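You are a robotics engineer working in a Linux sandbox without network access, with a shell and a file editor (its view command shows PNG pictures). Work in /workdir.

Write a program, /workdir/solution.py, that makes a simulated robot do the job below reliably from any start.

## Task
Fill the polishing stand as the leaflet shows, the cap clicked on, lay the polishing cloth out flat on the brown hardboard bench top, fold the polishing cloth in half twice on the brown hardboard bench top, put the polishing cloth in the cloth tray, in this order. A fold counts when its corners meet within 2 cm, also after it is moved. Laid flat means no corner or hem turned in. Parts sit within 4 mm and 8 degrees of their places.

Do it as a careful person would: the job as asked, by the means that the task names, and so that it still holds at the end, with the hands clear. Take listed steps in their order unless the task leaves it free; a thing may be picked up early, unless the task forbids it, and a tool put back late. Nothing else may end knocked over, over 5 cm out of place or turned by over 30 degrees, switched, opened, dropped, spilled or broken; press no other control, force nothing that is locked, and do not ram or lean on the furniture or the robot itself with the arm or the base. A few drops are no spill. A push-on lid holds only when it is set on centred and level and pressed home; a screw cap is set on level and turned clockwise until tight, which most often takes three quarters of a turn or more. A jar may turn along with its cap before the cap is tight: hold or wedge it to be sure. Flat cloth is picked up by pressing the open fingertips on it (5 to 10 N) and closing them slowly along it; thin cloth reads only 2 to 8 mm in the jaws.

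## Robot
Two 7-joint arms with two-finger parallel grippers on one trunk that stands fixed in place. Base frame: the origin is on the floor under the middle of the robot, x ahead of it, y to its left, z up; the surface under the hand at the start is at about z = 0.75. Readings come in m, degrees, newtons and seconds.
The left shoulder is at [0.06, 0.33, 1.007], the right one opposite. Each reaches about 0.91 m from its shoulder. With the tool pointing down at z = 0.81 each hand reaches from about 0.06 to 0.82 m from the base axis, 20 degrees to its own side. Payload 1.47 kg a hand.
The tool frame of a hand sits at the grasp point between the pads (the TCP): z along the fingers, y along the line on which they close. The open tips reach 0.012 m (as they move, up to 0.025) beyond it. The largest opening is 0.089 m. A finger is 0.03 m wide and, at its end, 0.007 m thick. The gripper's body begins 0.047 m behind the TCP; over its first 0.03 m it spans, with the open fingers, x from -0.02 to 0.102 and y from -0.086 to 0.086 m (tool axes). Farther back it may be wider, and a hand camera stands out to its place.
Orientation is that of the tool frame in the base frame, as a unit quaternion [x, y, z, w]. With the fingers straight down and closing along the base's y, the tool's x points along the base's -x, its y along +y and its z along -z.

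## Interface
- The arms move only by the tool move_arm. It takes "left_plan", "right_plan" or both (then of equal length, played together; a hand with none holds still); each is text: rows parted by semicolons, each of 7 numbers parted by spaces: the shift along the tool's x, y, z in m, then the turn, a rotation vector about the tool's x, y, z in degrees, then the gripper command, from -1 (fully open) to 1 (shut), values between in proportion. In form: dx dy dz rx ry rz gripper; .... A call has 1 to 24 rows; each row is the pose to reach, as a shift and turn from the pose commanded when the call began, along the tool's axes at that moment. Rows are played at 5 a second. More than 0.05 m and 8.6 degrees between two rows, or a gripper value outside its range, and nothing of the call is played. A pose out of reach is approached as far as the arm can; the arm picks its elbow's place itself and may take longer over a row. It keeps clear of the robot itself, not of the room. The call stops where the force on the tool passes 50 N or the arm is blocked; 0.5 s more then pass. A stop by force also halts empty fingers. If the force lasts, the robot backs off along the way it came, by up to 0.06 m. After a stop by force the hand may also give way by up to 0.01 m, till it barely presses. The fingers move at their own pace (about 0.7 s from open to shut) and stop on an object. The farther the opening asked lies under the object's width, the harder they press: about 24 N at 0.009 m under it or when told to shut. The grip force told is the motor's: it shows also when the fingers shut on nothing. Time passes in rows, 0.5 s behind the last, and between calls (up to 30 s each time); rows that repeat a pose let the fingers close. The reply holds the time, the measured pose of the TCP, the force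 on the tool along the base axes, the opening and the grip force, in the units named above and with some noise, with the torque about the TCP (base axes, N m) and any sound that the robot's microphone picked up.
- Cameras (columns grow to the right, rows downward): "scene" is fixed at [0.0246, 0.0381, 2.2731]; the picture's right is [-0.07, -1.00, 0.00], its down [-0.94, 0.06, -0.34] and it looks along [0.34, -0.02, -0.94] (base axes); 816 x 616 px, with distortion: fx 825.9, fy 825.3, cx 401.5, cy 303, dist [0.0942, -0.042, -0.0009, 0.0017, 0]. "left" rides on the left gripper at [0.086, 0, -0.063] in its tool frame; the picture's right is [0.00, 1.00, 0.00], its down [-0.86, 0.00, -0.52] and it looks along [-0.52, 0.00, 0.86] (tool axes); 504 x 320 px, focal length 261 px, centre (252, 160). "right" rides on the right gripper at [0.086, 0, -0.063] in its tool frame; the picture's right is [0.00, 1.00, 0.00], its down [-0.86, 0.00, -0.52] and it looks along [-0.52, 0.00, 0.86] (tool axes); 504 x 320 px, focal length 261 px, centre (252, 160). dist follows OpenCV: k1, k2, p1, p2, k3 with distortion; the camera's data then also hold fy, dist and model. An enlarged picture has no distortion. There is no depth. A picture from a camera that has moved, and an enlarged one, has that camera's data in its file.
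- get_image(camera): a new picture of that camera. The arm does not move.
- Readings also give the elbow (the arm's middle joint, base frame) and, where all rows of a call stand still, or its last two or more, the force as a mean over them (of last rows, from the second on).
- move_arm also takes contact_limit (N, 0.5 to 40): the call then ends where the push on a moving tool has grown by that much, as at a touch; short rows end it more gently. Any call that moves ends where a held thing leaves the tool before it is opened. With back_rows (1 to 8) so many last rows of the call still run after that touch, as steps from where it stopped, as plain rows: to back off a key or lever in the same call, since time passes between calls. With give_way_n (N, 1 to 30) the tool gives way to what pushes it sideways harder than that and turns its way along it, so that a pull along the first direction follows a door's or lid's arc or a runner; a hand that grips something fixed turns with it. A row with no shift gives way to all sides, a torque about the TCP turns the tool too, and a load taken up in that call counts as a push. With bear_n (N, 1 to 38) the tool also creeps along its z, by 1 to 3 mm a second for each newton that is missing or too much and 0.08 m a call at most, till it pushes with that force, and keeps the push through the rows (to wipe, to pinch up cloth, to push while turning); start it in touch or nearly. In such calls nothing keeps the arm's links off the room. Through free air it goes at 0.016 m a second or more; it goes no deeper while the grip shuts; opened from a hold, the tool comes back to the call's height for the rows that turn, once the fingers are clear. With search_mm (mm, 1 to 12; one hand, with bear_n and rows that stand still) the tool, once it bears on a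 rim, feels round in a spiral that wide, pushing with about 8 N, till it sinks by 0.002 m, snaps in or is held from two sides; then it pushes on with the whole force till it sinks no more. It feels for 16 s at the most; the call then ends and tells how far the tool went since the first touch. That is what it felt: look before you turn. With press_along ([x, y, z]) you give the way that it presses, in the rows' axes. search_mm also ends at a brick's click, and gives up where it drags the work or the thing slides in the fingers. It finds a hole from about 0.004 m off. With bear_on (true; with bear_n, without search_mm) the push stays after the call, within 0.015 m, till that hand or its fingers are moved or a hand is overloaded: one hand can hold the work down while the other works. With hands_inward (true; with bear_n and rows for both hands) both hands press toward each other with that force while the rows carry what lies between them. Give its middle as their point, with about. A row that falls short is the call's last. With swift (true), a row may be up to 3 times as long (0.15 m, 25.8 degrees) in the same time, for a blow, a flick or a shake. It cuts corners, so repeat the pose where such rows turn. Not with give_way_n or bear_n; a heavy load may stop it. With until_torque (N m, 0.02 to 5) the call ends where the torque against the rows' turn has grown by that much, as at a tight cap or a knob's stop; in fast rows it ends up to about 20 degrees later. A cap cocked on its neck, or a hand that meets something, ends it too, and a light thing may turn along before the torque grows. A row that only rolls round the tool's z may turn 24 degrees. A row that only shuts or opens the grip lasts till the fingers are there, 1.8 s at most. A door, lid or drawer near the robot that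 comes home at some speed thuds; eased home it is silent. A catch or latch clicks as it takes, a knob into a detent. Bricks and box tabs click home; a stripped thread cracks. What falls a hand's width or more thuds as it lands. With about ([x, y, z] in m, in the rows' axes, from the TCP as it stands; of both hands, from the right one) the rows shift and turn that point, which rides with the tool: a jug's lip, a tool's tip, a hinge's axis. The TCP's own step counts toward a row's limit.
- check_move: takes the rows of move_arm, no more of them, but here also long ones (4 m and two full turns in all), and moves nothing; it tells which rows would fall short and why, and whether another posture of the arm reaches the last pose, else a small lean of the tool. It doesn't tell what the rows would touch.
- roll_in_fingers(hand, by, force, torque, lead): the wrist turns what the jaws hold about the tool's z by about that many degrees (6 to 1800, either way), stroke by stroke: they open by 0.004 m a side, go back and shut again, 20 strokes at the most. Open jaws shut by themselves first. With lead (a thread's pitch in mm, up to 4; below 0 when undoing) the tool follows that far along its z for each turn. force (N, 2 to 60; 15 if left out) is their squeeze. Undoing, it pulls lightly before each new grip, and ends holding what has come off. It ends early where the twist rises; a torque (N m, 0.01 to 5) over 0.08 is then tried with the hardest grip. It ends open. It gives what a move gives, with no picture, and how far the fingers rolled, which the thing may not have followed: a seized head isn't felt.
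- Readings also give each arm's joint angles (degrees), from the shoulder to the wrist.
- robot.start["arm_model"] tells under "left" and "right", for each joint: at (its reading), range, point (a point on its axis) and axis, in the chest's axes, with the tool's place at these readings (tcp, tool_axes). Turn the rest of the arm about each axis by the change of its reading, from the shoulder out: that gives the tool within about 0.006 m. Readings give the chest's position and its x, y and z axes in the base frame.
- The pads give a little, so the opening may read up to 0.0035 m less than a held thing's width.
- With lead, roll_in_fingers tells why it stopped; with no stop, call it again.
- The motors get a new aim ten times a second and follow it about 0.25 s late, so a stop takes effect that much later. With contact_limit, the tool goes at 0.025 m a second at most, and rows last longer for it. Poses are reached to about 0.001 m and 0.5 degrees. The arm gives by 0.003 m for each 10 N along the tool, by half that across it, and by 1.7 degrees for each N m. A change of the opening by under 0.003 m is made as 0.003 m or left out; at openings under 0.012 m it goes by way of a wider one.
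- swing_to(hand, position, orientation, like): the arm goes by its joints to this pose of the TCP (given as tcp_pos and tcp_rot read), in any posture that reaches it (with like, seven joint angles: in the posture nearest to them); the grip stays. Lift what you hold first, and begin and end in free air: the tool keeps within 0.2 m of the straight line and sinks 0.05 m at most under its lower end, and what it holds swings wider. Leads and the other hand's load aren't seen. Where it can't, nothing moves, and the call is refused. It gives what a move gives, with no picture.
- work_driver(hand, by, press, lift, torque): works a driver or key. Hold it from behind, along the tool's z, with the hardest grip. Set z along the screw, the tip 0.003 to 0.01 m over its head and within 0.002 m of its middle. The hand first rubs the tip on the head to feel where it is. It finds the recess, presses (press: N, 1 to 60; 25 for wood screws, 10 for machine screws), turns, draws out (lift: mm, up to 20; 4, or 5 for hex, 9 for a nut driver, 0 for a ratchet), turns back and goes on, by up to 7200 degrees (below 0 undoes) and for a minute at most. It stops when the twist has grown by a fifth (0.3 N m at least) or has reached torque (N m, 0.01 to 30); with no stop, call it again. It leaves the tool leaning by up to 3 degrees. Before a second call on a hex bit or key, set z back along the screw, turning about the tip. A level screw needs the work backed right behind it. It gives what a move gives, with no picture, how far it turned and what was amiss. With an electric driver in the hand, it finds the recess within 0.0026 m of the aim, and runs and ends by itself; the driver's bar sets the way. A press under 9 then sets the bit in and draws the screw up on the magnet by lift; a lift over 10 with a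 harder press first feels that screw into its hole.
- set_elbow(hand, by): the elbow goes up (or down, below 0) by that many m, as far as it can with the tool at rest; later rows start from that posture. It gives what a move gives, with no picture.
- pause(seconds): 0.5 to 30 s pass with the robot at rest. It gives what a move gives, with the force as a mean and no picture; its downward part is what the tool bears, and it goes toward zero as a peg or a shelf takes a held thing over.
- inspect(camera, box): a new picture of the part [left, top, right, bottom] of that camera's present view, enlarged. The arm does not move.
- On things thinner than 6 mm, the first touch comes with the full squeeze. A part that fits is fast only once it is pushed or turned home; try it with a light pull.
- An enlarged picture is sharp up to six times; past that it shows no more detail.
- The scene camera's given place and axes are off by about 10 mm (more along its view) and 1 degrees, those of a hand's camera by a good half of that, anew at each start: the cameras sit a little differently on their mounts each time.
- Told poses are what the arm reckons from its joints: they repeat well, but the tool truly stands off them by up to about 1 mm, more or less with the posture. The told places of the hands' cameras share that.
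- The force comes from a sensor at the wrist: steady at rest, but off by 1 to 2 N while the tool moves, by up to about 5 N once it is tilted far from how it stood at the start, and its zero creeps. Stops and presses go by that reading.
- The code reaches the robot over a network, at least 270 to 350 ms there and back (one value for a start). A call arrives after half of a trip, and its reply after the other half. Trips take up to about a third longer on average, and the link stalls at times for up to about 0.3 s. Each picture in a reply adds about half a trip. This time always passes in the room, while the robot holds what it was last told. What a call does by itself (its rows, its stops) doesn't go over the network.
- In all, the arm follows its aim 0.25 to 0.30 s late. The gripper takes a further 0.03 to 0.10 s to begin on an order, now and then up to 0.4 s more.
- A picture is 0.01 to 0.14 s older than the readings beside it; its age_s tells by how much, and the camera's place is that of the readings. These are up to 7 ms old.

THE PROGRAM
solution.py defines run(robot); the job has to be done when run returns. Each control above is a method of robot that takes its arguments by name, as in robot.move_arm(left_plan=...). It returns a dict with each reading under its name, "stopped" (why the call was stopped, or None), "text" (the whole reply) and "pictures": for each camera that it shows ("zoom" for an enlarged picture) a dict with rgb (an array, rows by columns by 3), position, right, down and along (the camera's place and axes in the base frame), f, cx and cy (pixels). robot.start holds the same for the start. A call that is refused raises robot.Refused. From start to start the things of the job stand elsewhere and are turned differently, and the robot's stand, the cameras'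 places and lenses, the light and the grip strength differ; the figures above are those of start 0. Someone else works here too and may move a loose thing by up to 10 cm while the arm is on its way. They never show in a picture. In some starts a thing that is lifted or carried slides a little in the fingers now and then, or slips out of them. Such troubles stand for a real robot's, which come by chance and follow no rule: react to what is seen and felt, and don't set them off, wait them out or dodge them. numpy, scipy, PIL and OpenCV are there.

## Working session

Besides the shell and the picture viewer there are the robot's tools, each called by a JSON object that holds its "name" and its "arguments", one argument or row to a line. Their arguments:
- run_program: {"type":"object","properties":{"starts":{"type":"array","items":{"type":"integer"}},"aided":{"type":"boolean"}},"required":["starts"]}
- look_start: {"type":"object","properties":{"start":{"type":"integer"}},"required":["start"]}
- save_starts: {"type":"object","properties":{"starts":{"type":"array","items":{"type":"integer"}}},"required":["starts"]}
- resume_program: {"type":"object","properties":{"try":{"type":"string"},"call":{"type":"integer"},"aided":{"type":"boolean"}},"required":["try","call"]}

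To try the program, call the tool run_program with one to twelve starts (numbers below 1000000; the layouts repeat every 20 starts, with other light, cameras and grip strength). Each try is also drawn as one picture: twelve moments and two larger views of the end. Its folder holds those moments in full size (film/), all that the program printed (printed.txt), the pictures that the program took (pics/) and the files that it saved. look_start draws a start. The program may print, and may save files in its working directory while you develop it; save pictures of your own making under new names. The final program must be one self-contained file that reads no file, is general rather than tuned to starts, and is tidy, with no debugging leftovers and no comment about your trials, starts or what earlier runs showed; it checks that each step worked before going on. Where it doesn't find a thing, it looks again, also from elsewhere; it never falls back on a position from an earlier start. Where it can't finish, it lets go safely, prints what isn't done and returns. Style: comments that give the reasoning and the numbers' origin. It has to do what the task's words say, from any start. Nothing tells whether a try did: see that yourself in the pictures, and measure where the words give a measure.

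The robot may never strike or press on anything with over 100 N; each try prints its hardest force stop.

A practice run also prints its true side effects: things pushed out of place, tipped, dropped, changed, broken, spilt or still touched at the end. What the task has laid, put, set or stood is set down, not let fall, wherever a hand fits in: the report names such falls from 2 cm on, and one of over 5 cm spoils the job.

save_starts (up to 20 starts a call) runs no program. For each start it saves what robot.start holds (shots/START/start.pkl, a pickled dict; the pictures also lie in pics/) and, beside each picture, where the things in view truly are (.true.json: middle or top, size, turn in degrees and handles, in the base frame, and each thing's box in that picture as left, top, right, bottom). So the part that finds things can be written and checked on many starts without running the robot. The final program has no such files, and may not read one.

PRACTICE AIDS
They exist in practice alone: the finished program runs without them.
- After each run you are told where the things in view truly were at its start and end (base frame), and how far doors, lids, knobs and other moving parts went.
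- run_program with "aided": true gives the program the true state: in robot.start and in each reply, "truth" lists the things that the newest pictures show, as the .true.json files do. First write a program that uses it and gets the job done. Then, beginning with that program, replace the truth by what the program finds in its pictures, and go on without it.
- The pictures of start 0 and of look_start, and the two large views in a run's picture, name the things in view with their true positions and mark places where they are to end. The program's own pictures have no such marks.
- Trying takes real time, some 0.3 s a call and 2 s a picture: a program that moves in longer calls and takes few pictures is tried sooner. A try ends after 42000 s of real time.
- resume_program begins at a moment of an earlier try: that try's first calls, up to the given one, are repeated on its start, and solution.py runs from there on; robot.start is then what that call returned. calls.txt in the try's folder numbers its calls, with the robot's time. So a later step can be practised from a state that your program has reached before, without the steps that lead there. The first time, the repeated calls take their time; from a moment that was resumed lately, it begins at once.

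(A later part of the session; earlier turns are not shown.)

```bash
cd /workdir && cat src/70_cloth.py src/72_flatten.py
```

```text
# ----------------------------------------------------------------------------
# The cloth's place of work
# ----------------------------------------------------------------------------

# Camera x, y from the stand's, yaw and pitch for looking over the right arm's side.
TRAY_SURVEY = [(0.42, -0.35, 60, 25), (0.50, -0.45, 95, 10), (0.56, -0.45, 15, 38), (0.47, -0.60, 0, 27),
               (0.54, -0.75, -25, 38), (0.50, -0.75, -70, 10)]


class Workplace:
    """The free part of the bench between the stand and the tray, and the cloth on it."""

    def __init__(self, rig, bench, stand, standing):
        self.rig, self.bench, self.z = rig, bench, bench.z
        self.left, self.right = rig.arms
        self.stand, self.standing = stand, standing
        self.hands = Hands(rig, bench, standing)
        self.tray = self.fixtures = self.site = None

    def begin(self):
        """Calibrate the right camera, find the tray and choose where to work."""
        self.rig.park(self.left)
        self.search_tray()
        self.choose_site()

    def search_tray(self):
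        for turned in (0, 15, -15):
            views = self.rig.views_from(self.right, [
                camera_pose([x, self.stand.T[1, 3] + y, self.z + SURVEY_HEIGHT - 0.04 * (k % 2)], yaw + turned, pitch)
                for k, (x, y, yaw, pitch) in enumerate(TRAY_SURVEY)], self.z + 0.25)
            mount, _, agreed = fit_mount(views, self.z, 0.0003)
            log("right mount", mount, agreed)  #D
            if agreed >= 30:
                self.right.mount = mount
            for view in views:
                view.correct(self.right.mount)
            self.bench.add(views)
            if self.find_tray(views):
                return
        raise Trouble("the tray was not found")

    def look_at_tray(self):
        """Find the tray anew, as it may have been moved; returns the outline of the cloth in or near it."""
        self.rig.park(self.left)
        for _ in range(2):
            centre = self.tray.T[:2, 3]
            views = self.rig.views_from(self.right, [
                camera_pose(at(centre + side * 0.06 * Y - 0.02 * X, self.z + 0.4), 0, 27) for side in (1, -1)], self.z + 0.2)
            if self.find_tray(views):
                break
            self.search_tray()
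        return Outline(views, Chart(centre - 0.42, centre + 0.42, 0.001), self.z + TRAY_FLOOR)

    def beyond_tray(self, points):
        """How far places lie outside the tray's floor; below zero inside."""
        return np.abs((points - self.tray.T[:2, 3]) @ self.tray.T[:2, :2]).max(axis=-1) - (TRAY_HALF - 0.004)

    def find_tray(self, views):
        beside = self.bench.chart.points(0)[..., 1] < self.stand.T[1, 3] - 0.3
        T, rating = find_fixture(TRAY, [view.besides("yellow") for view in views],
                                 self.bench.chart, self.z, self.bench.top * beside)
        log("tray", T[:2, 3], heading(T[:, 0]), rating)  #D
        if rating > 0.25:
            self.tray = Thing(TRAY, T)
            walls = [polyline(rectangle([0, 0], half, half, z), 0.004)[0]
                     for half in (TRAY_HALF, TRAY_HALF - 0.004) for z in np.linspace(0.002, TRAY_TOP, 6)]
            walls = moved(T, np.concatenate(walls))
            self.hands.obstacles = np.concatenate([self.standing, walls])
            self.fixtures = spatial.cKDTree(np.concatenate([self.stand.cloud, walls])[:, :2])
        return rating > 0.25

    def choose_site(self):
        """The middle of the square in which the flat cloth has the most room and is best within reach."""
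        things = [self.stand.cloud[::5], self.tray.cloud[::20], self.bench.leaflet[self.bench.leaflet[:, 2] < self.z + 0.02]]

        def merit(xy):
            corners = rectangle(xy, SIDE / 2, SIDE / 2, 0)[:, :2]
            reach = [np.linalg.norm(corner - arm.shoulder) for corner, arm in
                     zip(corners, (self.right, self.right, self.left, self.left))]
            stand, tray, leaflet = [np.abs(points[:, :2] - xy).max(axis=1).min() - SIDE / 2 for points in things]
            margins = np.array([self.bench.margin(corners) - 0.015, stand - 0.005, tray, leaflet + 0.01,
                                min(reach) - 0.19, 0.77 - max(reach)])
            return -np.exp(-margins / 0.015).sum()

        middle = self.stand.T[:2, 3] + [-0.09, -0.335]
        self.site = max((middle + offset for offset in itertools.product(np.arange(-0.05, 0.06, 0.01),
                                                                         np.arange(-0.06, 0.06, 0.005))), key=merit)
        log("site", self.site, self.site - middle, merit(self.site))  #D

    @property
    def edge(self):
        """The x of the bench's front edge."""
        return next(x for x in np.arange(self.site[0], 0, -0.002) if self.bench.margin([x, self.site[1]]) < 0.002)

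    def look(self, centre=None, z=None):
        """The cloth's outline from both hands' cameras; they move if it is not all in view."""
        centre = first = self.site if centre is None else centre
        for aside in (None, (0, 0), (0, -0.15), (0, 0.15), (0.1, 0), (0, 0)):
            self.rig.travel({arm: (*camera_pose(at(centre + side * 0.14 * Y, self.z + 0.45), 0, 24), OPEN)
                             for arm, side in ((self.left, 1), (self.right, -1))}, self.z + CROSSING + 0.03, ROW_STEP)
            outline = Outline([self.rig.look(arm) for arm in self.rig.arms],
                              Chart(centre - 0.42, centre + 0.42, 0.001), z or self.z)
            found = outline.area > 0.08 * SIDE ** 2
            if found and (outline.whole or aside is not None):
                return outline
            centre = np.clip(outline.middle, first - 0.15, first + 0.15) if found else first + (aside or 0)
        raise Trouble("the cloth was not found")

    def in_place(self, outline, spots):
        """Whether the cloth still lies under the hands as it was seen; someone may have moved it."""
        arm = max(spots, key=lambda arm: arm is self.right)
        lost, gained = outline.differs(self.rig.look(arm), spots[arm], self.z)
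        log("   differs %.2f %.2f" % (lost, gained))  #D
        return lost < 0.15

    def poise(self, outline, stance, opening):
        """Go over a stance; returns {arm: xy} to come down on, or nothing if the cloth is not there."""
        spots = dict(zip(self.rig.arms, stance.spots))
        stop = self.hands.glide(self.hands.approach(stance), 0.04, opening)
        log("   poised", stop) if stop else None  #D
        return spots if not stop and self.in_place(outline, spots) else {}

    def run_up(self, last, toward, longest):
        """How far behind the hands' last stance hanging cloth can come down on the bare bench."""
        hem = np.linspace(*last.but(half=last.half + 0.03).spots, 20)
        for far in np.arange(longest, 0, -0.005):
            line = hem - far * toward
            if self.bench.margin(line) > 0.01 and self.fixtures.query(line)[0].min() > 0.005:
                return far
        return 0.0

    def steer(self, outline, start, way):
        """Slide the cloth under two fingertips so that `start` on it passes the way's (place, turn) pairs.

        The cloth is stiff enough in its plane to follow as a whole. False if the hands cannot do it.
        """
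        hands, total = self.hands, way[-1][1]
        grips = []
        for angle, ahead, half, outward in itertools.product(range(-90, 91, 15), (0.035, 0.0, 0.07), (0.09, 0.06), (0, 90)):
            # Pressing on the far half leaves the near hem free to pass over the bench's edge.
            grip = Stance(start + ahead * direction(-total), 0.0, angle, half, (angle + outward, angle - outward))
            if min(outline.depth(xy) for xy in grip.spots) > 0.015 and (outward or half > 0.08):
                grips.append((abs(angle + total / 2) + 500 * abs(ahead - 0.035) + 1000 * (0.09 - half) + outward / 3, grip))
        for _, grip in sorted(grips, key=lambda entry: entry[0])[:40]:
            stances = [grip.turned(by, xy + spun(grip.middle - start, by)) for xy, by in way]
            if self.bench.margin([s.spots for s in stances]) > 0.022 and hands.allows(stances) and hands.can_take(grip):
                break
        else:
            log("  no way to steer")  #D
            return False
        log("  steer by %.0f angle %.0f half %.2f" % (total, grip.angle, grip.half), grip.yaws, grip.middle - start)  #D
        spots = self.poise(outline, grip, 0.0)
        if spots and hands.land(spots, SLIDE):
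            stop = hands.slide(blended([grip] + stances, 2))
            log("   slid", stop, self.left.force, self.right.force)  #D
        hands.withdraw(self.rig.arms)
        return True

    def recentre(self, outline, by=0.0):
        return self.steer(outline, outline.middle, [((outline.middle + self.site) / 2, by / 2), (self.site, by)])

    def swivel(self, outline, by):
        """Turn the folded cloth under one hand's open fingertips, and slide it to the site."""
        rig, hands, start = self.rig, self.hands, outline.box.mean(axis=0)
        radius = np.linalg.norm(outline.points - start, axis=1).max()
        # It turns where its corners pass the stand and the tray and stay on the bench.
        pivot = max((self.site + offset for offset in itertools.product(np.arange(-0.06, 0.065, 0.01), repeat=2)),
                    key=lambda xy: min(self.fixtures.query(xy)[0], self.bench.margin(xy) + 0.01, radius + 0.015)
                    - 0.05 * np.linalg.norm(xy - self.site))
        arm = min(rig.arms, key=lambda arm: np.linalg.norm(self.site - arm.shoulder))
        short = min(outline.box[1] - outline.box[0], outline.box[2] - outline.box[1], key=np.linalg.norm)
        easy = arm.azimuth(start) - by / 2
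        yaw = easy + wrap(heading(short) - easy, 180)
        rig.park(rig.other(arm))
        rig.travel({arm: (at(start, self.z + POISED), tool(yaw), OPEN)}, self.z + CROSSING)
        if self.in_place(outline, {arm: start}) and hands.land({arm: start}, 2 * SLIDE):
            way = [(pivot, 0), (pivot, by), (self.site, by)]
            stop = rig.follow({arm: [(at(xy, arm.p[2]), tool(yaw + turned), None) for xy, turned in way]}, 0.01,
                              onward=True, bear_n=2 * SLIDE)
            log("   swivelled", arm.name, "%.0f" % by, pivot - self.site, stop, arm.force)  #D
        hands.withdraw([arm])
# ----------------------------------------------------------------------------
# Laying the cloth out flat
# ----------------------------------------------------------------------------

# A corner is pinched along its diagonal, so far in that the outer finger is wholly on the cloth.
CORNER_OPENING, CORNER_INSET = 0.055, 0.047
# Fingertips behind their last place and over the bench while they lay hanging cloth down. Its
# low hem touches first and is dragged for some centimetres, which draws the sheet straight.
LAY_OPEN = [(0.345, 0.27), (0.28, 0.235), (0.16, 0.14), (0.04, 0.045), (0.0, 0.022)]
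HANG = 0.33             # fingertips over the bench when the cloth hangs free from two corners
NEARLY_OPEN = 0.78      # from this share of its area on, what is amiss lies along the hems


class Spreader:
    """Opens the heap by lifting, then combs out turned corners and pulls out pleats."""

    def __init__(self, place):
        self.place, self.hands, self.rig, self.z = place, place.hands, place.rig, place.z
        self.spoiled = []                  # places where a pinch has failed or has just let go

    def flatten(self):
        """Work on the cloth until it lies flat; returns its outline."""
        lifts, done = 0, []
        for _ in range(40):
            outline = self.place.look()
            # After much tidying, a waviness that is too slight for a turned corner will do.
            if outline.is_flat(0.007 if len(done) < 5 else 0.011):
                return outline
            if self.place.beyond_tray(outline.points).min() < -0.02:
                self.gather(outline)
                continue
            if outline.share > NEARLY_OPEN and len(done) < 8 and self.tidy(outline, done):
                lifts, self.spoiled = 0, []
                continue
            lifts, done = lifts + 1, []
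            if lifts % 6 and self.spread(outline):
                continue
            if np.linalg.norm(outline.middle - self.place.site) < 0.03 or not self.place.recentre(outline):
                self.gather(outline)
        raise Trouble("the cloth does not lie flat")

    # Lifting

    def doubt(self, corner):
        return corner.flaw + 3.0 * sum(np.linalg.norm(corner.xy - xy) < 0.05 for xy in self.spoiled)

    def pairs(self, outline):
        """Pairs of corners, anticlockwise, the likeliest ends of one hem first."""
        pairs = []
        for a, b in itertools.permutations(outline.corners, 2):
            chord, way = b.xy - a.xy, (b.way - a.way) % outline.length
            if 0.1 < np.linalg.norm(chord) < SIDE + 0.013 and way < 0.42:
                between = [c.flaw for c in outline.corners if 0.03 < (c.way - a.way) % outline.length < way - 0.03]
                cost = (self.doubt(a) + self.doubt(b) + 1.5 * (2 - (a.after - b.before) @ unit(chord))
                        + 2 * max(0.0, 2.5 - min(between, default=9)) + 20 * max(0.0, way - SIDE - 0.02)
                        + 20 * max(0.0, 0.2 - way))
                pairs.append((cost, a, b))
        return sorted(pairs, key=lambda pair: pair[0])

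    def corner_grips(self, arm, corner, end, angle):
        """A hand's ways to pinch a corner: cost, spot, yaw, pitch, and its yaw when the cloth is laid.

        `end` is the corner's inward direction then, and `angle` the turn from there back to now.
        """
        grips = []
        for deeper, turned, side in itertools.product((0.0, 0.02), (0, 25, -25), (90, -90)):
            xy, last = corner.xy + (CORNER_INSET + deeper) * corner.inward, wrap(end + side + turned)
            yaw = last + angle + wrap(heading(corner.inward) + side + turned - last - angle)
            pitch = self.hands.pitch_for(arm, xy, yaw, CORNER_OPENING)
            if pitch is not None:
                grips.append((abs(turned) / 30 + 40 * deeper + abs(pitch) / 30 + abs(yaw - arm.azimuth(xy)) / 600,
                              xy, yaw, pitch, last))
        return sorted(grips, key=lambda grip: grip[0])[:3]

    def spread_plans(self, outline):
        """Ways to take two corners and lay the cloth down by them, with their costs.

        With `sense` 1 the hands end near the robot, with -1 far from it. They turn with the
        cloth so that the same face stays up: a corner that is rolled over ends up turned in.
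        """
        for (cost, a, b), sense in itertools.product(self.pairs(outline)[:8], (1, -1)):
            corners = (a, b)[::sense]
            angle = Stance.on(corners[0].xy, corners[1].xy).angle
            if abs(angle) > 110:
                continue
            for left, right in itertools.product(*[
                    self.corner_grips(arm, corner, 90 - 90 * sense - 45 * sense * hand, angle)
                    for arm, corner, hand in zip(self.rig.arms, corners, (1, -1))]):
                costs, spots, yaws, pitches, ends = zip(left, right)
                # Turning far in the air tangles a heap, and toward the robot there is more room to drag it.
                yield (cost + sum(costs) + (1 - outline.share) * (abs(angle) / 35 + 1.0 - sense),
                       Stance.on(*spots, yaws).but(pitches=pitches), ends, sense)

    def spread(self, outline):
        """Lift the cloth by two corners and lay it down by dragging; False if no two can be taken."""
        hands, place = self.hands, self.place
        for cost, grip, ends, sense in sorted(self.spread_plans(outline), key=lambda plan: plan[0])[:40]:
            last = Stance(place.site - sense * (SIDE / 2 - 0.033) * X, LAY_OPEN[-1][1], 0.0, 0.123, ends)
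            start = place.run_up(last, -sense * X, LAY_OPEN[0][0])
            hang = last.but(middle=last.middle + sense * start * X, height=HANG, half=grip.half)
            lift = [grip.toward(hang, share).but(height=min(HANG, 0.08 + 0.4 * share)) for share in np.arange(1, 7) / 6]
            if hands.can_take(grip, CORNER_OPENING) and hands.allows(lift + [last]):
                break
        else:
            log("  no way to spread")  #D
            return False
        log("  spread cost %.1f sense %d angle %.0f" % (cost, sense, grip.angle), grip.yaws, ends, grip.pitches, *grip.spots)  #D
        if self.take_corners(outline, grip):
            stop = hands.glide(lift)
            half = hands.stretch(0.275) if hands.hold() else last.half
            stop = hands.glide([last.but(middle=last.middle + sense * min(far, start) * X, height=height, half=half)
                                for far, height in LAY_OPEN])
            log("   laid", stop, *[arm.width for arm in self.rig.arms])  #D
            self.spoiled = [arm.tip[:2] for arm in self.rig.arms]
            self.release_corners({arm: unit(arm.R[:2, 1] * np.sign(arm.R[:2, 1] @ (side * Y - sense * X)))
                                  for arm, side in zip(self.rig.arms, (1, -1))})
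        return True

    def take_corners(self, outline, grip):
        """Pinch with both hands and lift a little; an empty hand tries once more, further in."""
        hands, spots = self.hands, self.place.poise(outline, grip, CORNER_OPENING)
        holding = hands.pinch(spots) if spots else []
        if len(holding) == 1:
            arm = self.rig.other(holding[0])
            inward = arm.R[:2, 1] * np.sign(arm.R[:2, 1] @ (outline.middle - spots[arm]))
            hands.shift({arm: [(0.03 * UP, 0.02), (at(0.012 * inward, 0.03), 0.065)]})
            hands.pinch({arm: spots[arm] + 0.012 * inward})
        if spots and hands.hold():
            hands.glide([grip.but(height=0.03), grip.but(height=0.08)], 0.02)
            if hands.hold():
                return True
            log("   lost on lifting", *[arm.width for arm in self.rig.arms])  #D
            hands.glide([grip.but(height=0.03)], 0.015)
        else:
            self.spoiled += [xy for arm, xy in spots.items() if arm.width <= ONE_LAYER]
        hands.withdraw(self.rig.arms, 0.045)
        return False

    def release_corners(self, outward):
        """Set the pinched corners down and iron the pleats out as the fingers open.

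        Coming down inward makes the loose tips trail outward. Then the inner
        fingers stay, while the outer ones draw the corners flat.
        """
        hands = self.hands
        hands.shift({arm: [(at(-0.012 * out, self.z + 0.007 - lowest(finger_boxes(0.0), arm.p, arm.R)), None)]
                     for arm, out in outward.items()}, 0.008)
        self.rig.stay(outward, 4, onward=True, bear_n=SLIDE)
        moves = {}
        for arm, out in outward.items():
            far = next((far for far in np.arange(0.045, 0, -0.005)
                        if hands.room(arm.p + at(out * far, 0), arm.R, CORNER_OPENING) > 0.004
                        and self.place.bench.margin(arm.tip[:2] + out * (far + 0.035)) > 0.005), 0.0)
            moves[arm] = ([(at(out * min(opening / 2, far), 0), opening) for opening in np.linspace(0, CORNER_OPENING, 8)[1:]]
                          + [(at(out * far, 0), None)])
        hands.shift(moves, 0.006, bear_n=SLIDE)
        hands.withdraw(list(outward))

    def gather(self, outline):
        """Lift the cloth by one corner and trail it over the bench, which shakes out folds and bares others."""
        hands, place = self.hands, self.place
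        options = []
        for corner, arm, side, deeper in itertools.product(outline.corners, self.rig.arms, (90, -90, 45, -45), (0, 0.03)):
            xy, yaw = corner.xy + (CORNER_INSET + deeper) * corner.inward, heading(corner.inward) + side
            yaw = arm.azimuth(xy) + wrap(yaw - arm.azimuth(xy))
            options.append((self.doubt(corner) + (abs(side) < 90) + 75 * deeper + abs(yaw - arm.azimuth(xy)) / 300
                            + 2 * np.linalg.norm(xy - arm.shoulder), arm, xy, yaw))
        options += [(99, arm, outline.middle, yaw) for arm in self.rig.arms for yaw in (0, 45, -45, 90, -90)]
        for _, arm, xy, yaw in sorted(options, key=lambda option: option[0]):
            pitch = hands.pitch_for(arm, xy, yaw, 0.065)
            if pitch is not None:
                break
        else:
            raise Trouble("the cloth is out of reach")
        log("  gather", arm.name, xy, yaw, pitch)  #D
        self.rig.park(self.rig.other(arm))
        self.rig.travel({arm: (*arm.leaning(at(xy, self.z + POISED), tool(yaw, pitch), 0.065), 0.065)},
                        self.z + CROSSING + 0.02)
        self.spoiled.append(xy)
        if place.in_place(outline, {arm: xy}) and hands.pinch({arm: xy}):
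            site, end = place.site, place.site - 0.13 * X
            way = [(xy, 0.1), ((xy + site) / 2, 0.3), (site + 0.1 * X, 0.44), (site + 0.12 * X, 0.33),
                   (site, 0.15), (end + 0.02 * X, 0.04), (end, 0.02)]
            self.rig.follow({arm: [(*arm.leaning(at(spot, self.z + height), tool(yaw * max(0, 1 - k / 2))), None)
                                   for k, (spot, height) in enumerate(way)]}, 0.03, onward=True)
            self.spoiled = [end]
        hands.withdraw([arm], 0.05)

    # Tidying

    def tidy(self, outline, done):
        """Pull if all corners lie bare, else comb. `done` lists (turn or None for a pull, share before)."""
        spin = wrap(heading(outline.box[1] - outline.box[0]), 90)
        gaps = {quarter: outline.gap(spin + 45 + 90 * quarter) for quarter in range(4)}     # from far left, anticlockwise
        turns = [by for by, _ in done if by is not None]
        futile = bool(done) and outline.share < done[-1][1] + 0.012
        pulled = [by is None for by, _ in done[-2:]]
        log("  tidy gaps", [round(1000 * gap) for gap in gaps.values()], "futile", futile)  #D
        if max(gaps.values()) == 0 and not (futile and pulled == [True, True]) and self.pull(outline):
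            done.append((None, outline.share))
            return True
        # The worst corner is brought to the front; a hem that is turned in shows only as a lack of length.
        _, _, length, width = outline.axes(X)
        worst = max(gaps, key=gaps.get)
        by = {0: 90, 3: -90}.get(worst, 0) if gaps[worst] else 0 if length < width else 90
        if by == 0 and turns[-1:] == [0] and (futile or len(turns) > 1 and turns[-2] == 0):
            by = 90 if gaps[0] >= gaps[3] else -90
        if by and not gaps[worst]:
            by = next((last for last in turns[::-1] if last), by)
        done.append((by, outline.share))
        return self.comb(outline, by - spin, max(gaps[worst], (SIDE - min(length, width)) / 1.4))

    def comb(self, outline, by, gap):
        """Turn the cloth, slide its near hem out over the bench's edge, and draw it back.

        What was folded under drops open out there, and the edge strokes it out on the way back.
        """
        place, edge = self.place, self.place.edge
        middle, _, length, _ = outline.axes(direction(-by))
        # A corner's flap reaches 1.4 times the gap that it leaves under the hem.
        overhang = float(np.clip(1.4 * gap + 0.03, 0.055, 0.085))
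        # The cloth turns where its corners keep farthest from the stand and the tray.
        pivot = max((np.array([edge + 0.16, y]) for y in place.site[1] + np.arange(-0.05, 0.055, 0.005)),
                    key=lambda xy: min(place.fixtures.query(xy)[0], 0.235) - 0.01 * abs(xy[1] - place.site[1]))
        turning = [(pivot, by * share) for share in np.linspace(0, 1, 5)] if abs(by) > 20 else []
        out = np.array([edge + length / 2 - overhang, pivot[1]])
        back = np.array([edge + 0.035 + SIDE - length / 2, place.site[1]])
        log("  comb by %.0f overhang %.0f" % (by, 1000 * overhang))  #D
        return place.steer(outline, middle, turning + [(out, by), (out, by), (back, by)])

    def pull(self, outline):
        """Press the two corners of the shorter diagonal down and slide them to where a flat square has them."""
        hands, quad, middle = self.hands, outline.quad, outline.quad.mean(axis=0)
        spin = heading(sum(spun(corner - middle, -90 * k) for k, corner in enumerate(quad)))
        goals = np.array([middle + (SIDE / math.sqrt(2) + 0.004) * direction(spin + 90 * k) for k in range(4)])
        first = int(outline.diagonals.argmin())
        ends = sorted((first, first + 2), key=lambda k: -quad[k][1])
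        start = Stance.on(*[quad[k] + 0.03 * unit(middle - quad[k]) for k in ends])
        end = Stance.on(*[goals[k] + 0.03 * unit(middle - quad[k]) for k in ends])
        if self.place.bench.margin(start.spots + end.spots) < 0.02:
            return False
        for yaws in itertools.product((0, 45, -45, 90, -90), repeat=2):
            if hands.allows([end.but(yaws=yaws)]) and hands.can_take(start.but(yaws=yaws)):
                break
        else:
            return False
        log("  pull", *[(1000 * (goals[k] - quad[k])).round() for k in ends])  #D
        spots = self.place.poise(outline, start.but(yaws=yaws), 0.0)
        if spots and hands.land(spots, SLIDE):
            hands.slide([end.but(yaws=yaws)], 0.006)
        hands.withdraw(self.rig.arms)
        return True
```

```bash
cd /workdir && cat src/40_kit.py src/42_fill.py | head -330
```

```text
# ----------------------------------------------------------------------------
# The stand and its parts as the left hand's camera sees them
# ----------------------------------------------------------------------------

# Camera x, y, yaw and pitch for looking over the left arm's side of the bench. The
# yaws are spread widely, which is what shows up an error in the camera's mounting.
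SURVEY = [(0.42, 0.10, -60, 25), (0.50, 0.20, -95, 10), (0.56, 0.20, -15, 38), (0.47, 0.38, 0, 27),
          (0.54, 0.58, 25, 38), (0.50, 0.62, 95, 10), (0.40, 0.70, 65, 28)]
SURVEY_HEIGHT = 0.42    # keeps the whole hand above the leaflet, which is 0.265 m tall
HOVER = 0.15            # the TCP over the bench when looking at a part: the tips clear the capped bottle
CAP_SEAT = 0.0775       # the cap's foot over the bottle's when it is home
LEAFLET = list(zip(BARS, POCKETS)) + [(WHEEL, xy) for xy in PEGS] + [(BOTTLE, RING), (CAP, RING)]
BOTTLE_SLOT, CAP_SLOT = 8, 9
SURE = 0.45             # a part that is where its model is rates over 0.6, a wrong pose under 0.35


class Kit:
    """The stand and its parts as last seen. `placed` holds those that are home, by their slot in LEAFLET."""

    def __init__(self, rig, bench):
        self.rig, self.arm, self.bench = rig, rig.left, bench
        self.stand = None
        self.loose, self.placed = [], {}
        self.cloth = np.zeros((0, 3))

    @property
    def z(self):
        return self.bench.z

    @property
    def wanted(self):
        return [slot for slot in range(len(LEAFLET)) if slot not in self.placed]

    @property
    def parts(self):
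        return self.loose + list(self.placed.values())

    def seat(self, slot):
        """The pose in which a part is to end."""
        if slot == CAP_SLOT:
            return self.placed[BOTTLE_SLOT].T @ frame([0, 0, CAP_SEAT])
        return self.stand.T @ frame(at(LEAFLET[slot][1], PLATE_TOP))

    def stands(self, thing):
        """Whether a part stands on the bench the right way up."""
        return thing.tilt < 1 and abs(thing.T[2, 3] - self.z) < 0.001

    def obstacles(self, near, *without):
        """Points on all that the hand must not touch; if a place is given, those within 0.3 m of it."""
        things = [thing.cloud for thing in [self.stand] + self.parts if thing not in without]
        points = np.concatenate(things + [self.cloth, self.bench.leaflet])
        return points if near is None else points[np.linalg.norm((points - near)[:, :2], axis=1) < 0.3]

    # The whole side of the bench

    def view_from(self, poses):
        return self.rig.views_from(self.arm, poses, self.z + HOVER + 0.01)

    def overview(self, turned):
        return self.view_from([camera_pose([x, y, self.z + SURVEY_HEIGHT], yaw + turned, pitch)
                               for x, y, yaw, pitch in SURVEY])

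    def close_views(self):
        middle = self.stand.T[:3, 3] + [-0.01, 0, 0.02]
        return self.view_from([aimed_pose(middle, *how) for how in ((90, 0, 0.25), (0, 35, 0.25), (-90, 0, 0.25))])

    def calibrate(self, views):
        mount, z, agreed = fit_mount(views, BENCH_HEIGHT)
        log("calibrate", mount, z, agreed)  #D
        if agreed >= 30:
            self.arm.mount, self.bench.z = mount, z
        for view in views:
            view.correct(self.arm.mount)

    def begin(self):
        """Calibrate the camera, measure the stand closely and find the parts."""
        self.rig.swing(self.arm, *camera_pose([*SURVEY[0][:2], self.z + SURVEY_HEIGHT], *SURVEY[0][2:]))
        for turned in (0, 15, -15):
            views = self.overview(turned)
            self.calibrate(views)
            if self.find_stand(views):
                break
        else:
            raise Trouble("the stand was not found")
        views += self.close_views()
        self.calibrate(views)
        self.find_stand(views)
        self.bench.add(views)
        self.bench.find_leaflet(views, self.stand)
        self.find_parts(views)

    def survey(self, turned):
        """Look at everything anew, after something was not as expected."""
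        views, self.loose = self.overview(turned), []
        self.find_stand(views)
        self.find_parts(views + self.check_stand())

    def find_stand(self, views):
        T, rating = find_fixture(STAND, [view.without(self.placed.values()) for view in views],
                                 self.bench.chart, self.z, 1.0)
        log("stand", T[:3, 3], heading(T[:, 0]), rating)  #D
        if rating > 0.3:
            self.stand = self.stand or Thing(STAND, T)
            self.move_stand(T)
        return rating > 0.3

    def move_stand(self, T):
        for thing in self.placed.values():
            thing.T = T @ np.linalg.inv(self.stand.T) @ thing.T
        self.stand.T = T

    def check_stand(self):
        """Look the stand over from three sides, and note which parts are in their seats."""
        views = self.close_views()
        self.find_stand(views)
        for slot, (shape, _) in enumerate(LEAFLET):
            known = self.placed.pop(slot, None)
            if slot == CAP_SLOT and BOTTLE_SLOT not in self.placed:
                break
            thing = known or Thing(shape, self.seat(slot))
            rating = self.refit(thing, views, (0.003, 0.003, 0.002, 0, 0, 0.1))
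            off = np.linalg.norm(thing.T[:3, 3] - self.seat(slot)[:3, 3])
            log("  check", slot, bool(known), "%.2f off %.1f" % (rating, 1000 * off))  #D
            # A part that was felt to go home needs less proof. A seat leaves
            # 2 mm of play; the rest of the 7 allows for the measurement.
            if rating > (0.2 if known else 0.55) and off < 0.007:
                self.placed[slot] = thing
        return views

    def find_parts(self, views):
        """List the parts that are still loose; where two explain one spot, the better fit wins."""
        chart, shapes = self.bench.chart, [LEAFLET[slot][0] for slot in self.wanted]
        beside = cv2.fillConvexPoly(self.bench.clear.copy(), chart.pixel(moved(
            self.stand.T, rectangle([0, 0], 0.065, 0.12, 0))).round().astype(np.int32), 0)
        self.loose = []
        self.choose([(rating, Thing(shape, T)) for shape in dict.fromkeys(shapes)
                     for T, rating in find_standing(shape, views, chart, self.z, beside, 10 if shape is CAP else 7)],
                    shapes, SURE)
        rest = [view.without(self.parts) for view in views]
        lacking = [shape for shape in dict.fromkeys(shapes)
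                   if shapes.count(shape) > sum(thing.shape is shape for thing in self.loose)]
        self.choose([(rating, Thing(shape, T)) for shape in lacking
                     for T, rating in find_fallen(shape, rest, chart, self.z, self.bench.clear, 5)
                     + find_standing(shape, rest, chart, self.z, beside, 3)], shapes, 0.2)
        # The cloth is an obstacle too: what looks yellow from most sides, level by level.
        levels = []
        for height in np.arange(0.002, 0.08, 0.006):
            yellow = opened((votes(views, "yellow", chart, self.z + height) > 0.7) * beside, 3)
            levels.append(chart.points(self.z + height + 0.003)[::2, ::2][yellow[::2, ::2] > 0])
        self.cloth = np.concatenate(levels)
        for thing in self.loose:
            if thing.shape in (CAP, WHEEL):
                self.cloth = self.cloth[np.linalg.norm((self.cloth - thing.middle)[:, :2], axis=1)
                                        > thing.shape.width / 2 + 0.003]

    def choose(self, found, shapes, least):
        for rating, thing in sorted(found, key=lambda entry: -entry[0]):
            overlaps = any(np.linalg.norm((thing.middle - other.middle)[:2])
                           < 0.4 * (thing.shape.width + other.shape.width) for other in self.loose)
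            surplus = sum(other.shape is thing.shape for other in self.loose) >= shapes.count(thing.shape)
            if rating > least and not (overlaps or surplus):
                self.loose.append(thing)
                log("  found", thing.shape.name, thing.middle, "%.2f tilt %.0f" % (rating, thing.tilt))  #D

    # Single parts

    def screened(self, view, thing):
        """The view without the parts that stand before the thing."""
        distance = np.linalg.norm(thing.middle - view.place)
        return view.without([other for other in self.parts if other is not thing
                             and np.linalg.norm(other.middle - view.place) < distance])

    def refit(self, thing, views, slack=ON_BENCH):
        """Fit the thing anew near where it was; returns how sure that is."""
        guesses = [frame([x, y, 0]) @ thing.T for x, y in ((0, 0), (0.004, 0), (-0.004, 0), (0, 0.004), (0, -0.004))]
        if thing.shape.symmetry:
            guesses += [thing.T @ frame([0, 0, 0], turn(UP, yaw)) for yaw in (-20, 20)]
        slack = np.array(slack) * [1, 1, 1, 1, 1, bool(thing.shape.symmetry) or thing.tilt > 1]
        T, rating = best_pose(thing.shape, guesses, [self.screened(view, thing) for view in views], slack)
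        log("  refit", thing.shape.name, "%.2f" % rating, T[:3, 3], (T[:3, 3] - thing.T[:3, 3]) * 1000)  #D
        if rating > 0.4:
            thing.T = T
        return rating

    def examine(self, thing):
        """Find out from close by, and from three sides, how a fallen part lies; False if it is not there."""
        points = self.obstacles(None, thing)
        poses = [aimed_pose(thing.middle, self.arm.azimuth(thing.middle) + aside, pitch, 0.24)
                 for aside, pitch in ((-80, 5), (0, 30), (80, 5))]
        views = [self.screened(view, thing) for view in self.view_from(
            [(p, R) for p, R in poses if self.arm.reaches(p, R) and clearance(hand_boxes(OPEN), p, R, points) > 0.015])]
        if not views:
            return False
        T, rating = best_pose(thing.shape, [thing.T], views, ANYHOW)
        if rating < 0.7:
            other, better = best_pose(thing.shape, fallen_poses(thing.shape, thing.middle, (90, 45, 15, 0)), views, ANYHOW)
            T, rating = (other, better) if better > rating + 0.03 else (T, rating)
        thing.T = T
        log("  examined", thing.shape.name, thing.middle, "%.2f tilt %.0f" % (rating, thing.tilt))  #D
        if thing.tilt < 8 and abs(T[2, 3] - self.z) < 0.004:
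            thing.T = frame(at(T[:3, 3], self.z), turn(UP, heading(T[:, 0])))
        return rating > 0.35

    def gapes(self, cap, view):
        """Whether a cap shows its hollow: a ring of edge inside its top, which is otherwise plain."""
        points, tangents = polyline(moved(cap.T, circle([0, 0], 0.009, CAP.height)), 0.002)
        strength = find_edges(view, points, tangents, 0.0008)[2]
        log("  gapes", np.percentile(strength, [25, 50, 75]))  #D
        return np.median(strength) > 25

    def sight_seat(self, view, slot):
        """Measure the stand again, as feeling for a seat may have pushed it; for the cap, the bottle."""
        base = self.placed[BOTTLE_SLOT] if slot == CAP_SLOT else self.stand
        view = view if slot == CAP_SLOT else view.without(self.placed.values())
        guesses = [frame([x, y, 0]) @ base.T for x, y in ((0, 0), (0.004, 0), (-0.004, 0), (0, 0.004), (0, -0.004))]
        T, rating = best_pose(base.shape, guesses, [view], (0.002, 0.002, 0, 0, 0, 0.01), (0.003, 0.0015, 0.001))
        log("  base %.2f" % rating, (T[:3, 3] - base.T[:3, 3]) * 1000, heading(T[:, 0]))  #D
        if rating > 0.3 and slot == CAP_SLOT:
            base.T = T
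        elif rating > 0.3:
            self.move_stand(T)
# ----------------------------------------------------------------------------
# Filling the stand
# ----------------------------------------------------------------------------

# Height of the fingertips over a part's foot: low on the part, yet clear of the
# pocket's or the ring's rim when it is set down.
GRIP_HEIGHT = {**dict.fromkeys(BARS, 0.030), WHEEL: 0.004, BOTTLE: 0.033, CAP: 0.004}
# How far a part goes down from the first touch of its seat.
DEPTH = {**dict.fromkeys(BARS, BLOCK_TOP - PLATE_TOP), WHEEL: PEG_TOP - PLATE_TOP,
         BOTTLE: RING_TOP - PLATE_TOP, CAP: BOTTLE.height - CAP_SEAT}
BOTTLE_BODY = 0.063     # the height up to which the bottle has its full width
RELEASE = 0.009         # how much wider than a part the fingers open to let it go
PITCHES = (60, 45, 30, 15, 0, -15, -30, -45)     # beyond these the wrist or the camera comes too low
SLID = (0.0001, 0.0005, 0.003, 0, 0.01, 0)       # slack of a carried part in the tool's axes: it may slide down


class Grasp:
    """A way to grip a part: the tool's pose in the part's frame and the opening to come down with.

    cost: what it is worth, in m of room, to avoid it; rest: the part's axes after righting it.
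    """

    def __init__(self, cost, pose, opening, rest=None):
        self.cost, self.pose, self.opening, self.rest = cost, pose, opening, rest
        self.room = 0.0


class Filler:
    """The left hand's work on the parts. A part's `hold` is its pose in the tool frame."""

    def __init__(self, kit):
        self.kit, self.rig, self.arm, self.z = kit, kit.rig, kit.arm, kit.z

    def fill(self):
        """Put all parts in their places; after any setback, everything is looked at anew."""
        kit, setbacks = self.kit, 0
        for _ in range(4 * len(LEAFLET)):
            if kit.wanted and self.step():
                continue
            if not kit.wanted:
                clicked = self.rig.snapped or self.press_cap()
                kit.check_stand()
                if clicked and not kit.wanted:
                    return
            setbacks += 1
            if setbacks > 10:
                break
            self.rise()
            kit.survey(15 * (setbacks % 3 - 1))
        raise Trouble("the %s is not home" % LEAFLET[min(kit.wanted, default=CAP_SLOT)][0].name)

    def step(self):
        """Stand up a fallen part that can be got at, or else put one in its place; False if that fails."""
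        kit = self.kit
        self.rig.unwind(self.arm)
        fallen = [thing for thing in kit.loose if not kit.stands(thing)]
        ready = [(thing, slot) for slot in kit.wanted for thing in kit.loose
                 if thing.shape is LEAFLET[slot][0] and kit.stands(thing)
                 and (slot != CAP_SLOT or BOTTLE_SLOT in kit.placed)]
        for thing in fallen:
            grasp = self.righting_grasp(thing)
            if grasp and (grasp.room > 0.001 or not ready):
                log("== right", thing.shape.name, self.rig.reply["clock"])  #D
                return self.stand_up(thing)
        for thing, slot in ready:
            if self.plain_grasp(thing):
                log("==", thing.shape.name, slot, self.rig.reply["clock"])  #D
                return self.place(thing, slot)
        return False

    def rise(self):
        self.rig.go(self.arm, at(self.arm.p, max(self.z + HOVER, self.arm.p[2] + 0.02)), step=0.015)

    def holds(self, shape):
        return abs(self.arm.width + 0.0005 - shape.width) < 0.004

    # Choosing a grasp

    def roomiest(self, thing, grasps):
        """The grasp in reach that has the most room for its cost, or None; 12 mm are room enough."""
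        points, best, chosen = self.kit.obstacles(thing.middle, thing), -1.0, None
        for grasp in sorted(grasps, key=lambda grasp: grasp.cost):
            if 0.012 - grasp.cost <= best:
                break
            p, R = split(thing.T @ grasp.pose)
            grasp.room = clearance(hand_boxes(grasp.opening) + finger_boxes(thing.shape.width)[:4], p, R, points)
            # Touching something at all is worse than any cost.
            merit = min(grasp.room, 0.012) - grasp.cost - 0.02 * (grasp.room < 0.001)
            if merit > best and self.arm.passes(p, R, points) and self.arm.reaches(at(p, self.z + HOVER), R):
                best, chosen = merit, grasp
        return chosen

    def plain_grasp(self, thing):
        """For a part that stands: square and central, unless reach or neighbours call for a lean, shift or rise."""
        shape, grasps = thing.shape, []
        for yaw, pitch in itertools.product(range(0, 360, shape.symmetry or 15), (0, 15, -15, 30)):
            R = tool(yaw, pitch)
            tip = UP * (GRIP_HEIGHT[shape] + 0.01 + 0.016 * abs(math.sin(math.radians(pitch)))) + 0.01 * R[:, 2]
            for shift, rise, play in itertools.product((0, 0.007, -0.007), (0, 0.012) if shape.height > 0.05 else (0,),
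                                                       (0.020, 0.012)):
                cost = 2e-4 * abs(pitch) + 0.4 * abs(shift) + 0.2 * rise - 0.15 * play
                pose = frame(tip - tip_reach(shape.width) * R[:, 2] + at(direction(yaw) * shift, rise), R)
                grasps.append(Grasp(cost + 2e-5 * abs(self.arm.twist(*split(thing.T @ pose))), pose, shape.width + play))
        return self.roomiest(thing, grasps)

    def righting_grasp(self, thing):
        """For a fallen part: across it, so that pitching the hand sets it upright.

        Where that cannot be done in one go, the part is first laid on its side in the open.
```

```bash
cd /workdir && cat src/40_kit.py src/42_fill.py | tail -n +331
```

```text
        """
        shape, grasps = thing.shape, []
        for T in [thing.T] if shape in (BOTTLE, CAP) else [thing.T, thing.upended]:
            axis = T[:3, 2]
            level = abs(axis[2]) > (0.9 if shape.symmetry else 0.98)
            yaws = heading(T[:, 0] if level else axis) + np.arange(0, 360, (shape.symmetry or 45) if level else 180)
            for yaw, pitch, goal in itertools.product(yaws, PITCHES, (0, 90, -90)):
                tilt = heading([axis[2], axis[:2] @ direction(yaw)])
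                swing = wrap(tilt - goal)
                if PITCHES[-1] - 5 <= pitch + swing <= PITCHES[0] + 5 and (goal == 0 or abs(tilt) > 45):
                    grasps += self.swinging_grasps(thing, tool(yaw, pitch), swing,
                                                   5e-5 * abs(pitch + swing / 2 - 10) + 0.012 * abs(goal / 90))
        return self.roomiest(thing, grasps)

    def swinging_grasps(self, thing, R, swing, cost):
        """The grasps with the tool's axes R that keep the hand off the bench both before and after a swing."""
        shape, grasps, swung = thing.shape, [], turn(R[:, 1], swing)
        boxes, tip, length = hand_boxes(shape.width), tip_reach(shape.width), min(shape.height, BOTTLE_BODY)
        spine = moved(thing.T, np.linspace([0, 0, 0], [0, 0, length], 20)) - thing.middle
        cloud = thing.cloud[::3] - thing.middle
        for ahead, rise in itertools.product(np.arange(-0.03, 0.031, 0.002), np.arange(-0.004, 0.022, 0.002)):
            p = at(ahead * unit(R[:2, 0]), rise) - (tip - 0.012) * R[:, 2]
            local = (spine - p) @ R
            covered = length * np.mean((np.abs(local[:, 0]) < 0.014) & (np.abs(local[:, 2] - tip + 0.018) < 0.017))
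            # The pads must cover 5 mm of the part's axis; it may be let go 3 mm over the bench.
            if (covered > 0.005 and lowest(boxes, thing.middle + p, R) > self.z + 0.0015
                    and lowest(boxes, swung @ p, swung @ R) > (cloud @ swung[2]).min() - 0.002
                    and clearance(boxes[6:], p, R, cloud) > 0.002):
                grasps += [Grasp(cost - 0.4 * min(covered, 0.02) + 0.1 * abs(local[:, 0].mean()) - 0.15 * play,
                                 np.linalg.inv(thing.T) @ frame(thing.middle + p, R), shape.width + play,
                                 swung @ thing.T[:3, :3]) for play in (0.020, 0.012)]
        return sorted(grasps, key=lambda grasp: grasp.cost)[:120:3]

    # Picking up

    def hover(self, thing):
        """Look at a part from above its grasp, and from the sides if in doubt; False if it is not there."""
        views, grasp = [], self.plain_grasp(thing)
        p, axes = split(thing.T @ grasp.pose)
        p = at(p, self.z + HOVER)
        for aside in (0, 70, -70):
            R = turn(UP, aside) @ axes
            if self.arm.reaches(p, R):
                self.rig.travel({self.arm: (p, R, max(grasp.opening, 0.055))}, p[2])
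                views.append(self.rig.look(self.arm))
                rating = self.kit.refit(thing, views)
                if rating > 0.65 or rating < 0.1:
                    break
        if rating > 0.4 and thing.shape is CAP and self.kit.gapes(thing, views[-1]):
            thing.T = thing.upended
        return rating > 0.4

    def take(self, thing, grasp):
        """Go down over a part and grip it; returns its hold, or None."""
        rig, arm, shape = self.rig, self.arm, thing.shape
        p, R = split(thing.T @ grasp.pose)
        above = max(self.z + HOVER, self.z + 0.12 - lowest(hand_boxes(grasp.opening), at(p, 0), R))
        rig.travel({arm: (at(p, above), R, grasp.opening)}, above)
        # With the fingertips 12 mm over it, a last look: it may have been moved meanwhile.
        over = thing.cloud[:, 2].max() + 0.012 - lowest(finger_boxes(grasp.opening), p, R)
        stop = rig.go(arm, p + UP * over, R, step=0.01)
        slack = ON_BENCH if self.kit.stands(thing) else (0.002, 0.002, 0, 0, 0, 0.02)
        if not stop and self.kit.refit(thing, [rig.look(arm)], slack) > 0.3:
            p, R = split(thing.T @ grasp.pose)
            rig.follow({arm: [(at(p, arm.p[2]), R, None), (p, R, None)]}, 0.005, contact_limit=4)
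            log("  down", (arm.p - p) * 1000)  #D
            if arm.p[2] < p[2] + 0.003:
                rig.set_grip(arm, 0.0, 2)
                log("  held %.4f" % arm.width, arm.force)  #D
                if self.holds(shape):
                    # The pads centre the part between them and turn a bar square to themselves.
                    hold = np.linalg.inv(arm.pose) @ thing.T
                    hold = frame([0, -moved(hold, [0, 0, shape.height / 2])[1], 0]) @ hold
                    hold[:3, :3] = grasp.pose[:3, :3].T
                    return hold
                rig.set_grip(arm, grasp.opening)
        self.rise()
        return None

    def measure_hold(self, shape, hold, view, slack):
        """Where a picture shows the part in the fingers; `slack` is in the tool's axes."""
        guesses = [view.tool @ frame([0, 0, slid]) @ hold for slid in ((0, 0.004, 0.008, 0.013) if slack[2] else (0,))]
        T, rating = best_pose(shape, guesses, [view], slack, axes=view.tool[:3, :3])
        seen = np.linalg.inv(view.tool) @ T
        log("  hold %.2f" % rating, (moved(seen, [0, 0, 0]) - hold[:3, 3]) * 1000, rotvec(seen[:3, :3] @ hold[:3, :3].T)[1])  #D
        return seen if rating > 0.4 else hold

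    # Carrying and setting down

    def carry(self, thing, hold, goal):
        """Bring the held part to a pose; returns its hold there, or None if it is lost or does not get there."""
        for _ in range(3):
            stop = self.rig.follow({self.arm: self.low_way(thing, hold, *split(goal @ np.linalg.inv(hold)))}, 0.02)
            log("  carried", stop, self.arm.width, self.arm.p)  #D
            if not self.holds(thing.shape):
                break
            if not stop:
                return hold
            hold = self.measure_hold(thing.shape, hold, self.rig.look(self.arm), SLID)
        return None

    def low_way(self, thing, hold, p, R):
        """The way for a held part, no higher over things than need be: should it slip, it falls little."""
        arm, points = self.arm, self.kit.obstacles(None, thing)
        held = moved(hold, thing.shape.points)
        boxes = hand_boxes(thing.shape.width) + [(held.min(axis=0), held.max(axis=0))]
        way = [(arm.p, arm.R)] + arm.route(p, R, 0.015)
        heights = []
        for place, axes in way:
            z = self.z + 0.014 - lowest(boxes, at(place, 0.0), axes)
            while z < self.z + 0.2 and clearance(boxes, at(place, z), axes, points) < 0.011:
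                z += 0.004
            heights.append(z)
        heights[0], heights[-1] = max(heights[0], arm.p[2] + 0.012), max(heights[-1], p[2])
        # The arm follows late and cuts corners, so it rises two rows early, and by ramps.
        heights = ndimage.maximum_filter1d(heights, 5)
        steps = np.arange(len(way))
        heights = (heights - 0.012 * np.abs(steps - steps[:, None])).max(axis=1)
        rows = [(at(place, z), axes, None) for (place, axes), z in zip(way, heights)]
        return rows[:1] + rows + [(p, R, None)]

    def free_pose(self, thing, hold, rest):
        """A pose for the held part on the open bench near the hand, with its axes `rest` turned as need be."""
        kit, arm, shape = self.kit, self.arm, thing.shape
        points = kit.obstacles(None, thing)
        spots = kit.bench.chart.points(0)[::10, ::10, :2][kit.bench.clear[::10, ::10] > 0]
        spots = spots[kit.bench.chart.lookup(kit.bench.inland, spots) > 0.05]
        # A part that is laid on its side needs room for the pitched hand, and is best righted from across the arm.
        upright = rest[2, 2] > 0.7
        aim = 0 if upright else wrap(arm.azimuth(arm.p) + 90 - heading(rest[:, 2]), 180)
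        crowding = np.maximum(0, (0.06 if upright else 0.1) - spatial.cKDTree(points[:, :2]).query(spots)[0])
        cost = (np.linalg.norm(spots - arm.p[:2], axis=1) + 10 * crowding
                + 3 * np.maximum(0, np.abs(np.linalg.norm(spots - arm.shoulder, axis=1) - 0.45) - 0.12))
        for xy, yaw in itertools.product(spots[np.argsort(cost)[:40]], sorted(range(-150, 181, 30), key=abs)):
            axes = turn(UP, aim + yaw) @ rest
            pose = frame(at(xy - axes[:2, 2] * shape.height / 2, self.z - (shape.points @ axes[2]).min(initial=0)), axes)
            p, R = split(pose @ np.linalg.inv(hold))
            if (clearance(hand_boxes(shape.width + 0.02), p, R, points) > 0.012
                    and arm.passes(p, R, points) and arm.reaches(at(p, self.z + HOVER), R)):
                thing.T = pose
                grasp = None if upright else self.righting_grasp(thing)
                if upright or grasp and abs(grasp.rest[2, 2]) > 0.7:
                    return pose
        raise Trouble("there is no room to set the %s down" % shape.name)

    def set_aside(self, thing, hold, rest):
        """Set the held part down on the open bench; False if it is lost on the way."""
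        rig, arm = self.rig, self.arm
        pose = self.free_pose(thing, hold, rest)
        arrived = self.carry(thing, hold, frame(0.016 * UP) @ pose) is not None
        if self.holds(thing.shape):
            self.let_go(arm.p[2] - self.z if not arrived else 0.022, thing.shape.width + 2 * RELEASE)
        return arrived

    def let_go(self, drop, opening):
        """Go down until the hand or its load touches, then open and rise."""
        self.rig.go(self.arm, self.arm.p - drop * UP, step=0.003, contact_limit=3)
        self.rig.set_grip(self.arm, opening, 2)
        self.rise()

    def stand_up(self, thing):
        """Grip a fallen part and set it down upright on the open bench."""
        if not self.kit.examine(thing):
            return False
        if self.kit.stands(thing):
            return True
        grasp = self.righting_grasp(thing)
        hold = self.take(thing, grasp) if grasp else None
        if hold is None:
            return False
        log("  righting room %.4f pitch %.0f" % (grasp.room, math.degrees(math.asin(-self.arm.R[2, 0]))))  #D
        if grasp.rest[2, 2] < -0.7:
            hold = Thing(thing.shape, hold).upended
        return self.set_aside(thing, hold, turn(UP, heading(grasp.rest[:, 0])) if abs(grasp.rest[2, 2]) > 0.7 else grasp.rest)

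    # Putting in

    def place(self, thing, slot):
        """Pick up a part that stands on the bench and put it in its slot."""
        if not self.hover(thing):
            return False
        if not self.kit.stands(thing):
            return True
        grasp = self.plain_grasp(thing)
        hold = self.take(thing, grasp) if grasp else None
        if hold is None:
            return False
        # One picture cannot tell a shift across the pads from one along them. While the
        # part stands on the bench only the first is open; later only sliding down is.
        hold = self.measure_hold(thing.shape, hold, self.rig.look(self.arm), (0.002, 0.0005, 0, 0, 0, 0))
        axes, spin = thing.T[:3, :3], self.best_release(thing, slot, hold)
        if spin is None or not self.insert(thing, slot, hold, spin):
            if self.holds(thing.shape):
                self.set_aside(thing, hold, axes)
            return False
        self.rig.set_grip(self.arm, thing.shape.width + RELEASE)
        self.rig.go(self.arm, at(self.arm.p, max(self.z + HOVER, self.arm.p[2] + 0.04)), step=0.015)
        thing.T = self.kit.seat(slot) @ spin
        if self.kit.refit(thing, [self.rig.look(self.arm)], (0.002, 0.002, 0.001, 0, 0, 0.1)) < 0.3:
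            return False
        self.kit.loose.remove(thing)
        self.kit.placed[slot] = thing
        return True

    def best_release(self, thing, slot, hold):
        """The turn of the part in its seat that leaves the opened hand the most room; None if out of reach."""
        shape, seat = thing.shape, self.kit.seat(slot)
        points = self.kit.obstacles(seat[:3, 3], thing, self.kit.placed.get(BOTTLE_SLOT) if shape is CAP else None)
        points = points[points[:, 2] > seat[2, 3] + 0.001]
        options = []
        for yaw in range(0, 360, shape.symmetry or 15):
            spin = frame([0, 0, 0], turn(UP, yaw))
            p, R = split(seat @ spin @ np.linalg.inv(hold))
            if self.arm.reaches(p, R) and self.arm.reaches(p + 0.05 * UP, R):
                room = clearance(hand_boxes(shape.width + RELEASE), p, R, points)
                options.append((min(room, 0.006) - 1e-5 * abs(self.arm.twist(p, R)), spin))
        return max(options, key=lambda option: option[0], default=(0, None))[1]

    def insert(self, thing, slot, hold, spin):
        """Carry the held part over its seat and lower it in; True once it bears at the seat's depth."""
        rig, arm, kit, shape = self.rig, self.arm, self.kit, thing.shape

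        def pose(over):
            return split(frame(UP * over) @ kit.seat(slot) @ spin @ np.linalg.inv(hold))

        hold = self.carry(thing, hold, frame(UP * (DEPTH[shape] + 0.014)) @ kit.seat(slot) @ spin)
        for search in (4, 7, 10) if hold is not None else ():
            view = rig.look(arm)
            hold = self.measure_hold(shape, hold, view, SLID)
            thing.T = view.tool @ hold
            kit.sight_seat(view.without([thing]), slot)
            rig.go(arm, *pose(DEPTH[shape] + 0.005), step=0.01)
            touched = rig.go(arm, *pose(-0.007), step=0.003, contact_limit=4)
            log("  inserted over %.4f" % (arm.p[2] - pose(0)[0][2]), arm.force, bool(touched))  #D
            if not touched and arm.force[2] < 1:
                # Nothing is there: the stand has been moved.
                return False
            if arm.p[2] - pose(0)[0][2] > 0.005 and self.holds(shape):
                # It stands on the rim: feel round for the way in. The cap needs up to 35 N.
                rig.stay([arm], 3, bear_n=36 if shape is CAP else 8, search_mm=search,
                         press_along=[float(x) for x in -arm.R[2]])
                log("  searched", rig.reply["stopped"], rig.reply.get("heard"), (arm.p - pose(0)[0]) * 1000, arm.force)  #D
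            if not self.holds(shape) or arm.p[2] - pose(0)[0][2] < 0.005:
                return True
            rig.go(arm, *pose(DEPTH[shape] + 0.014), step=0.01)
        return False

    def press_cap(self):
        """Press on the cap with the shut fingertips, harder and harder; True if it is home."""
        rig, arm, seat = self.rig, self.arm, self.kit.seat(CAP_SLOT)
        top = moved(self.kit.placed[CAP_SLOT].T, [0, 0, CAP.height]) + UP * tip_reach(0)
        rig.travel({arm: (top + UP * 0.03, tool(heading(arm.R[:, 0])), 0.0)}, top[2] + 0.03)
        rig.go(arm, top + UP * 0.012, step=0.008)
        rig.go(arm, top - UP * 0.006, step=0.002, contact_limit=3)
        log("  cap touch", arm.tip[2] - self.z, arm.force)  #D
        for force, rows in ((15, 6), (36, 6), (38, 15)):
            if not rig.snapped:
                rig.stay([arm], rows, bear_n=force)
        rig.stay([arm], 6, bear_n=5)
        proud = arm.tip[2] - seat[2, 3] - CAP.height
        log("  cap snapped", rig.snapped, "proud %.1f" % (1000 * proud))  #D
        rig.go(arm, arm.p + UP * 0.04, step=0.015)
        # Should the click have gone unheard, the height still tells a cap that is home from a cocked one.
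        return rig.snapped or proud < 0.002
```

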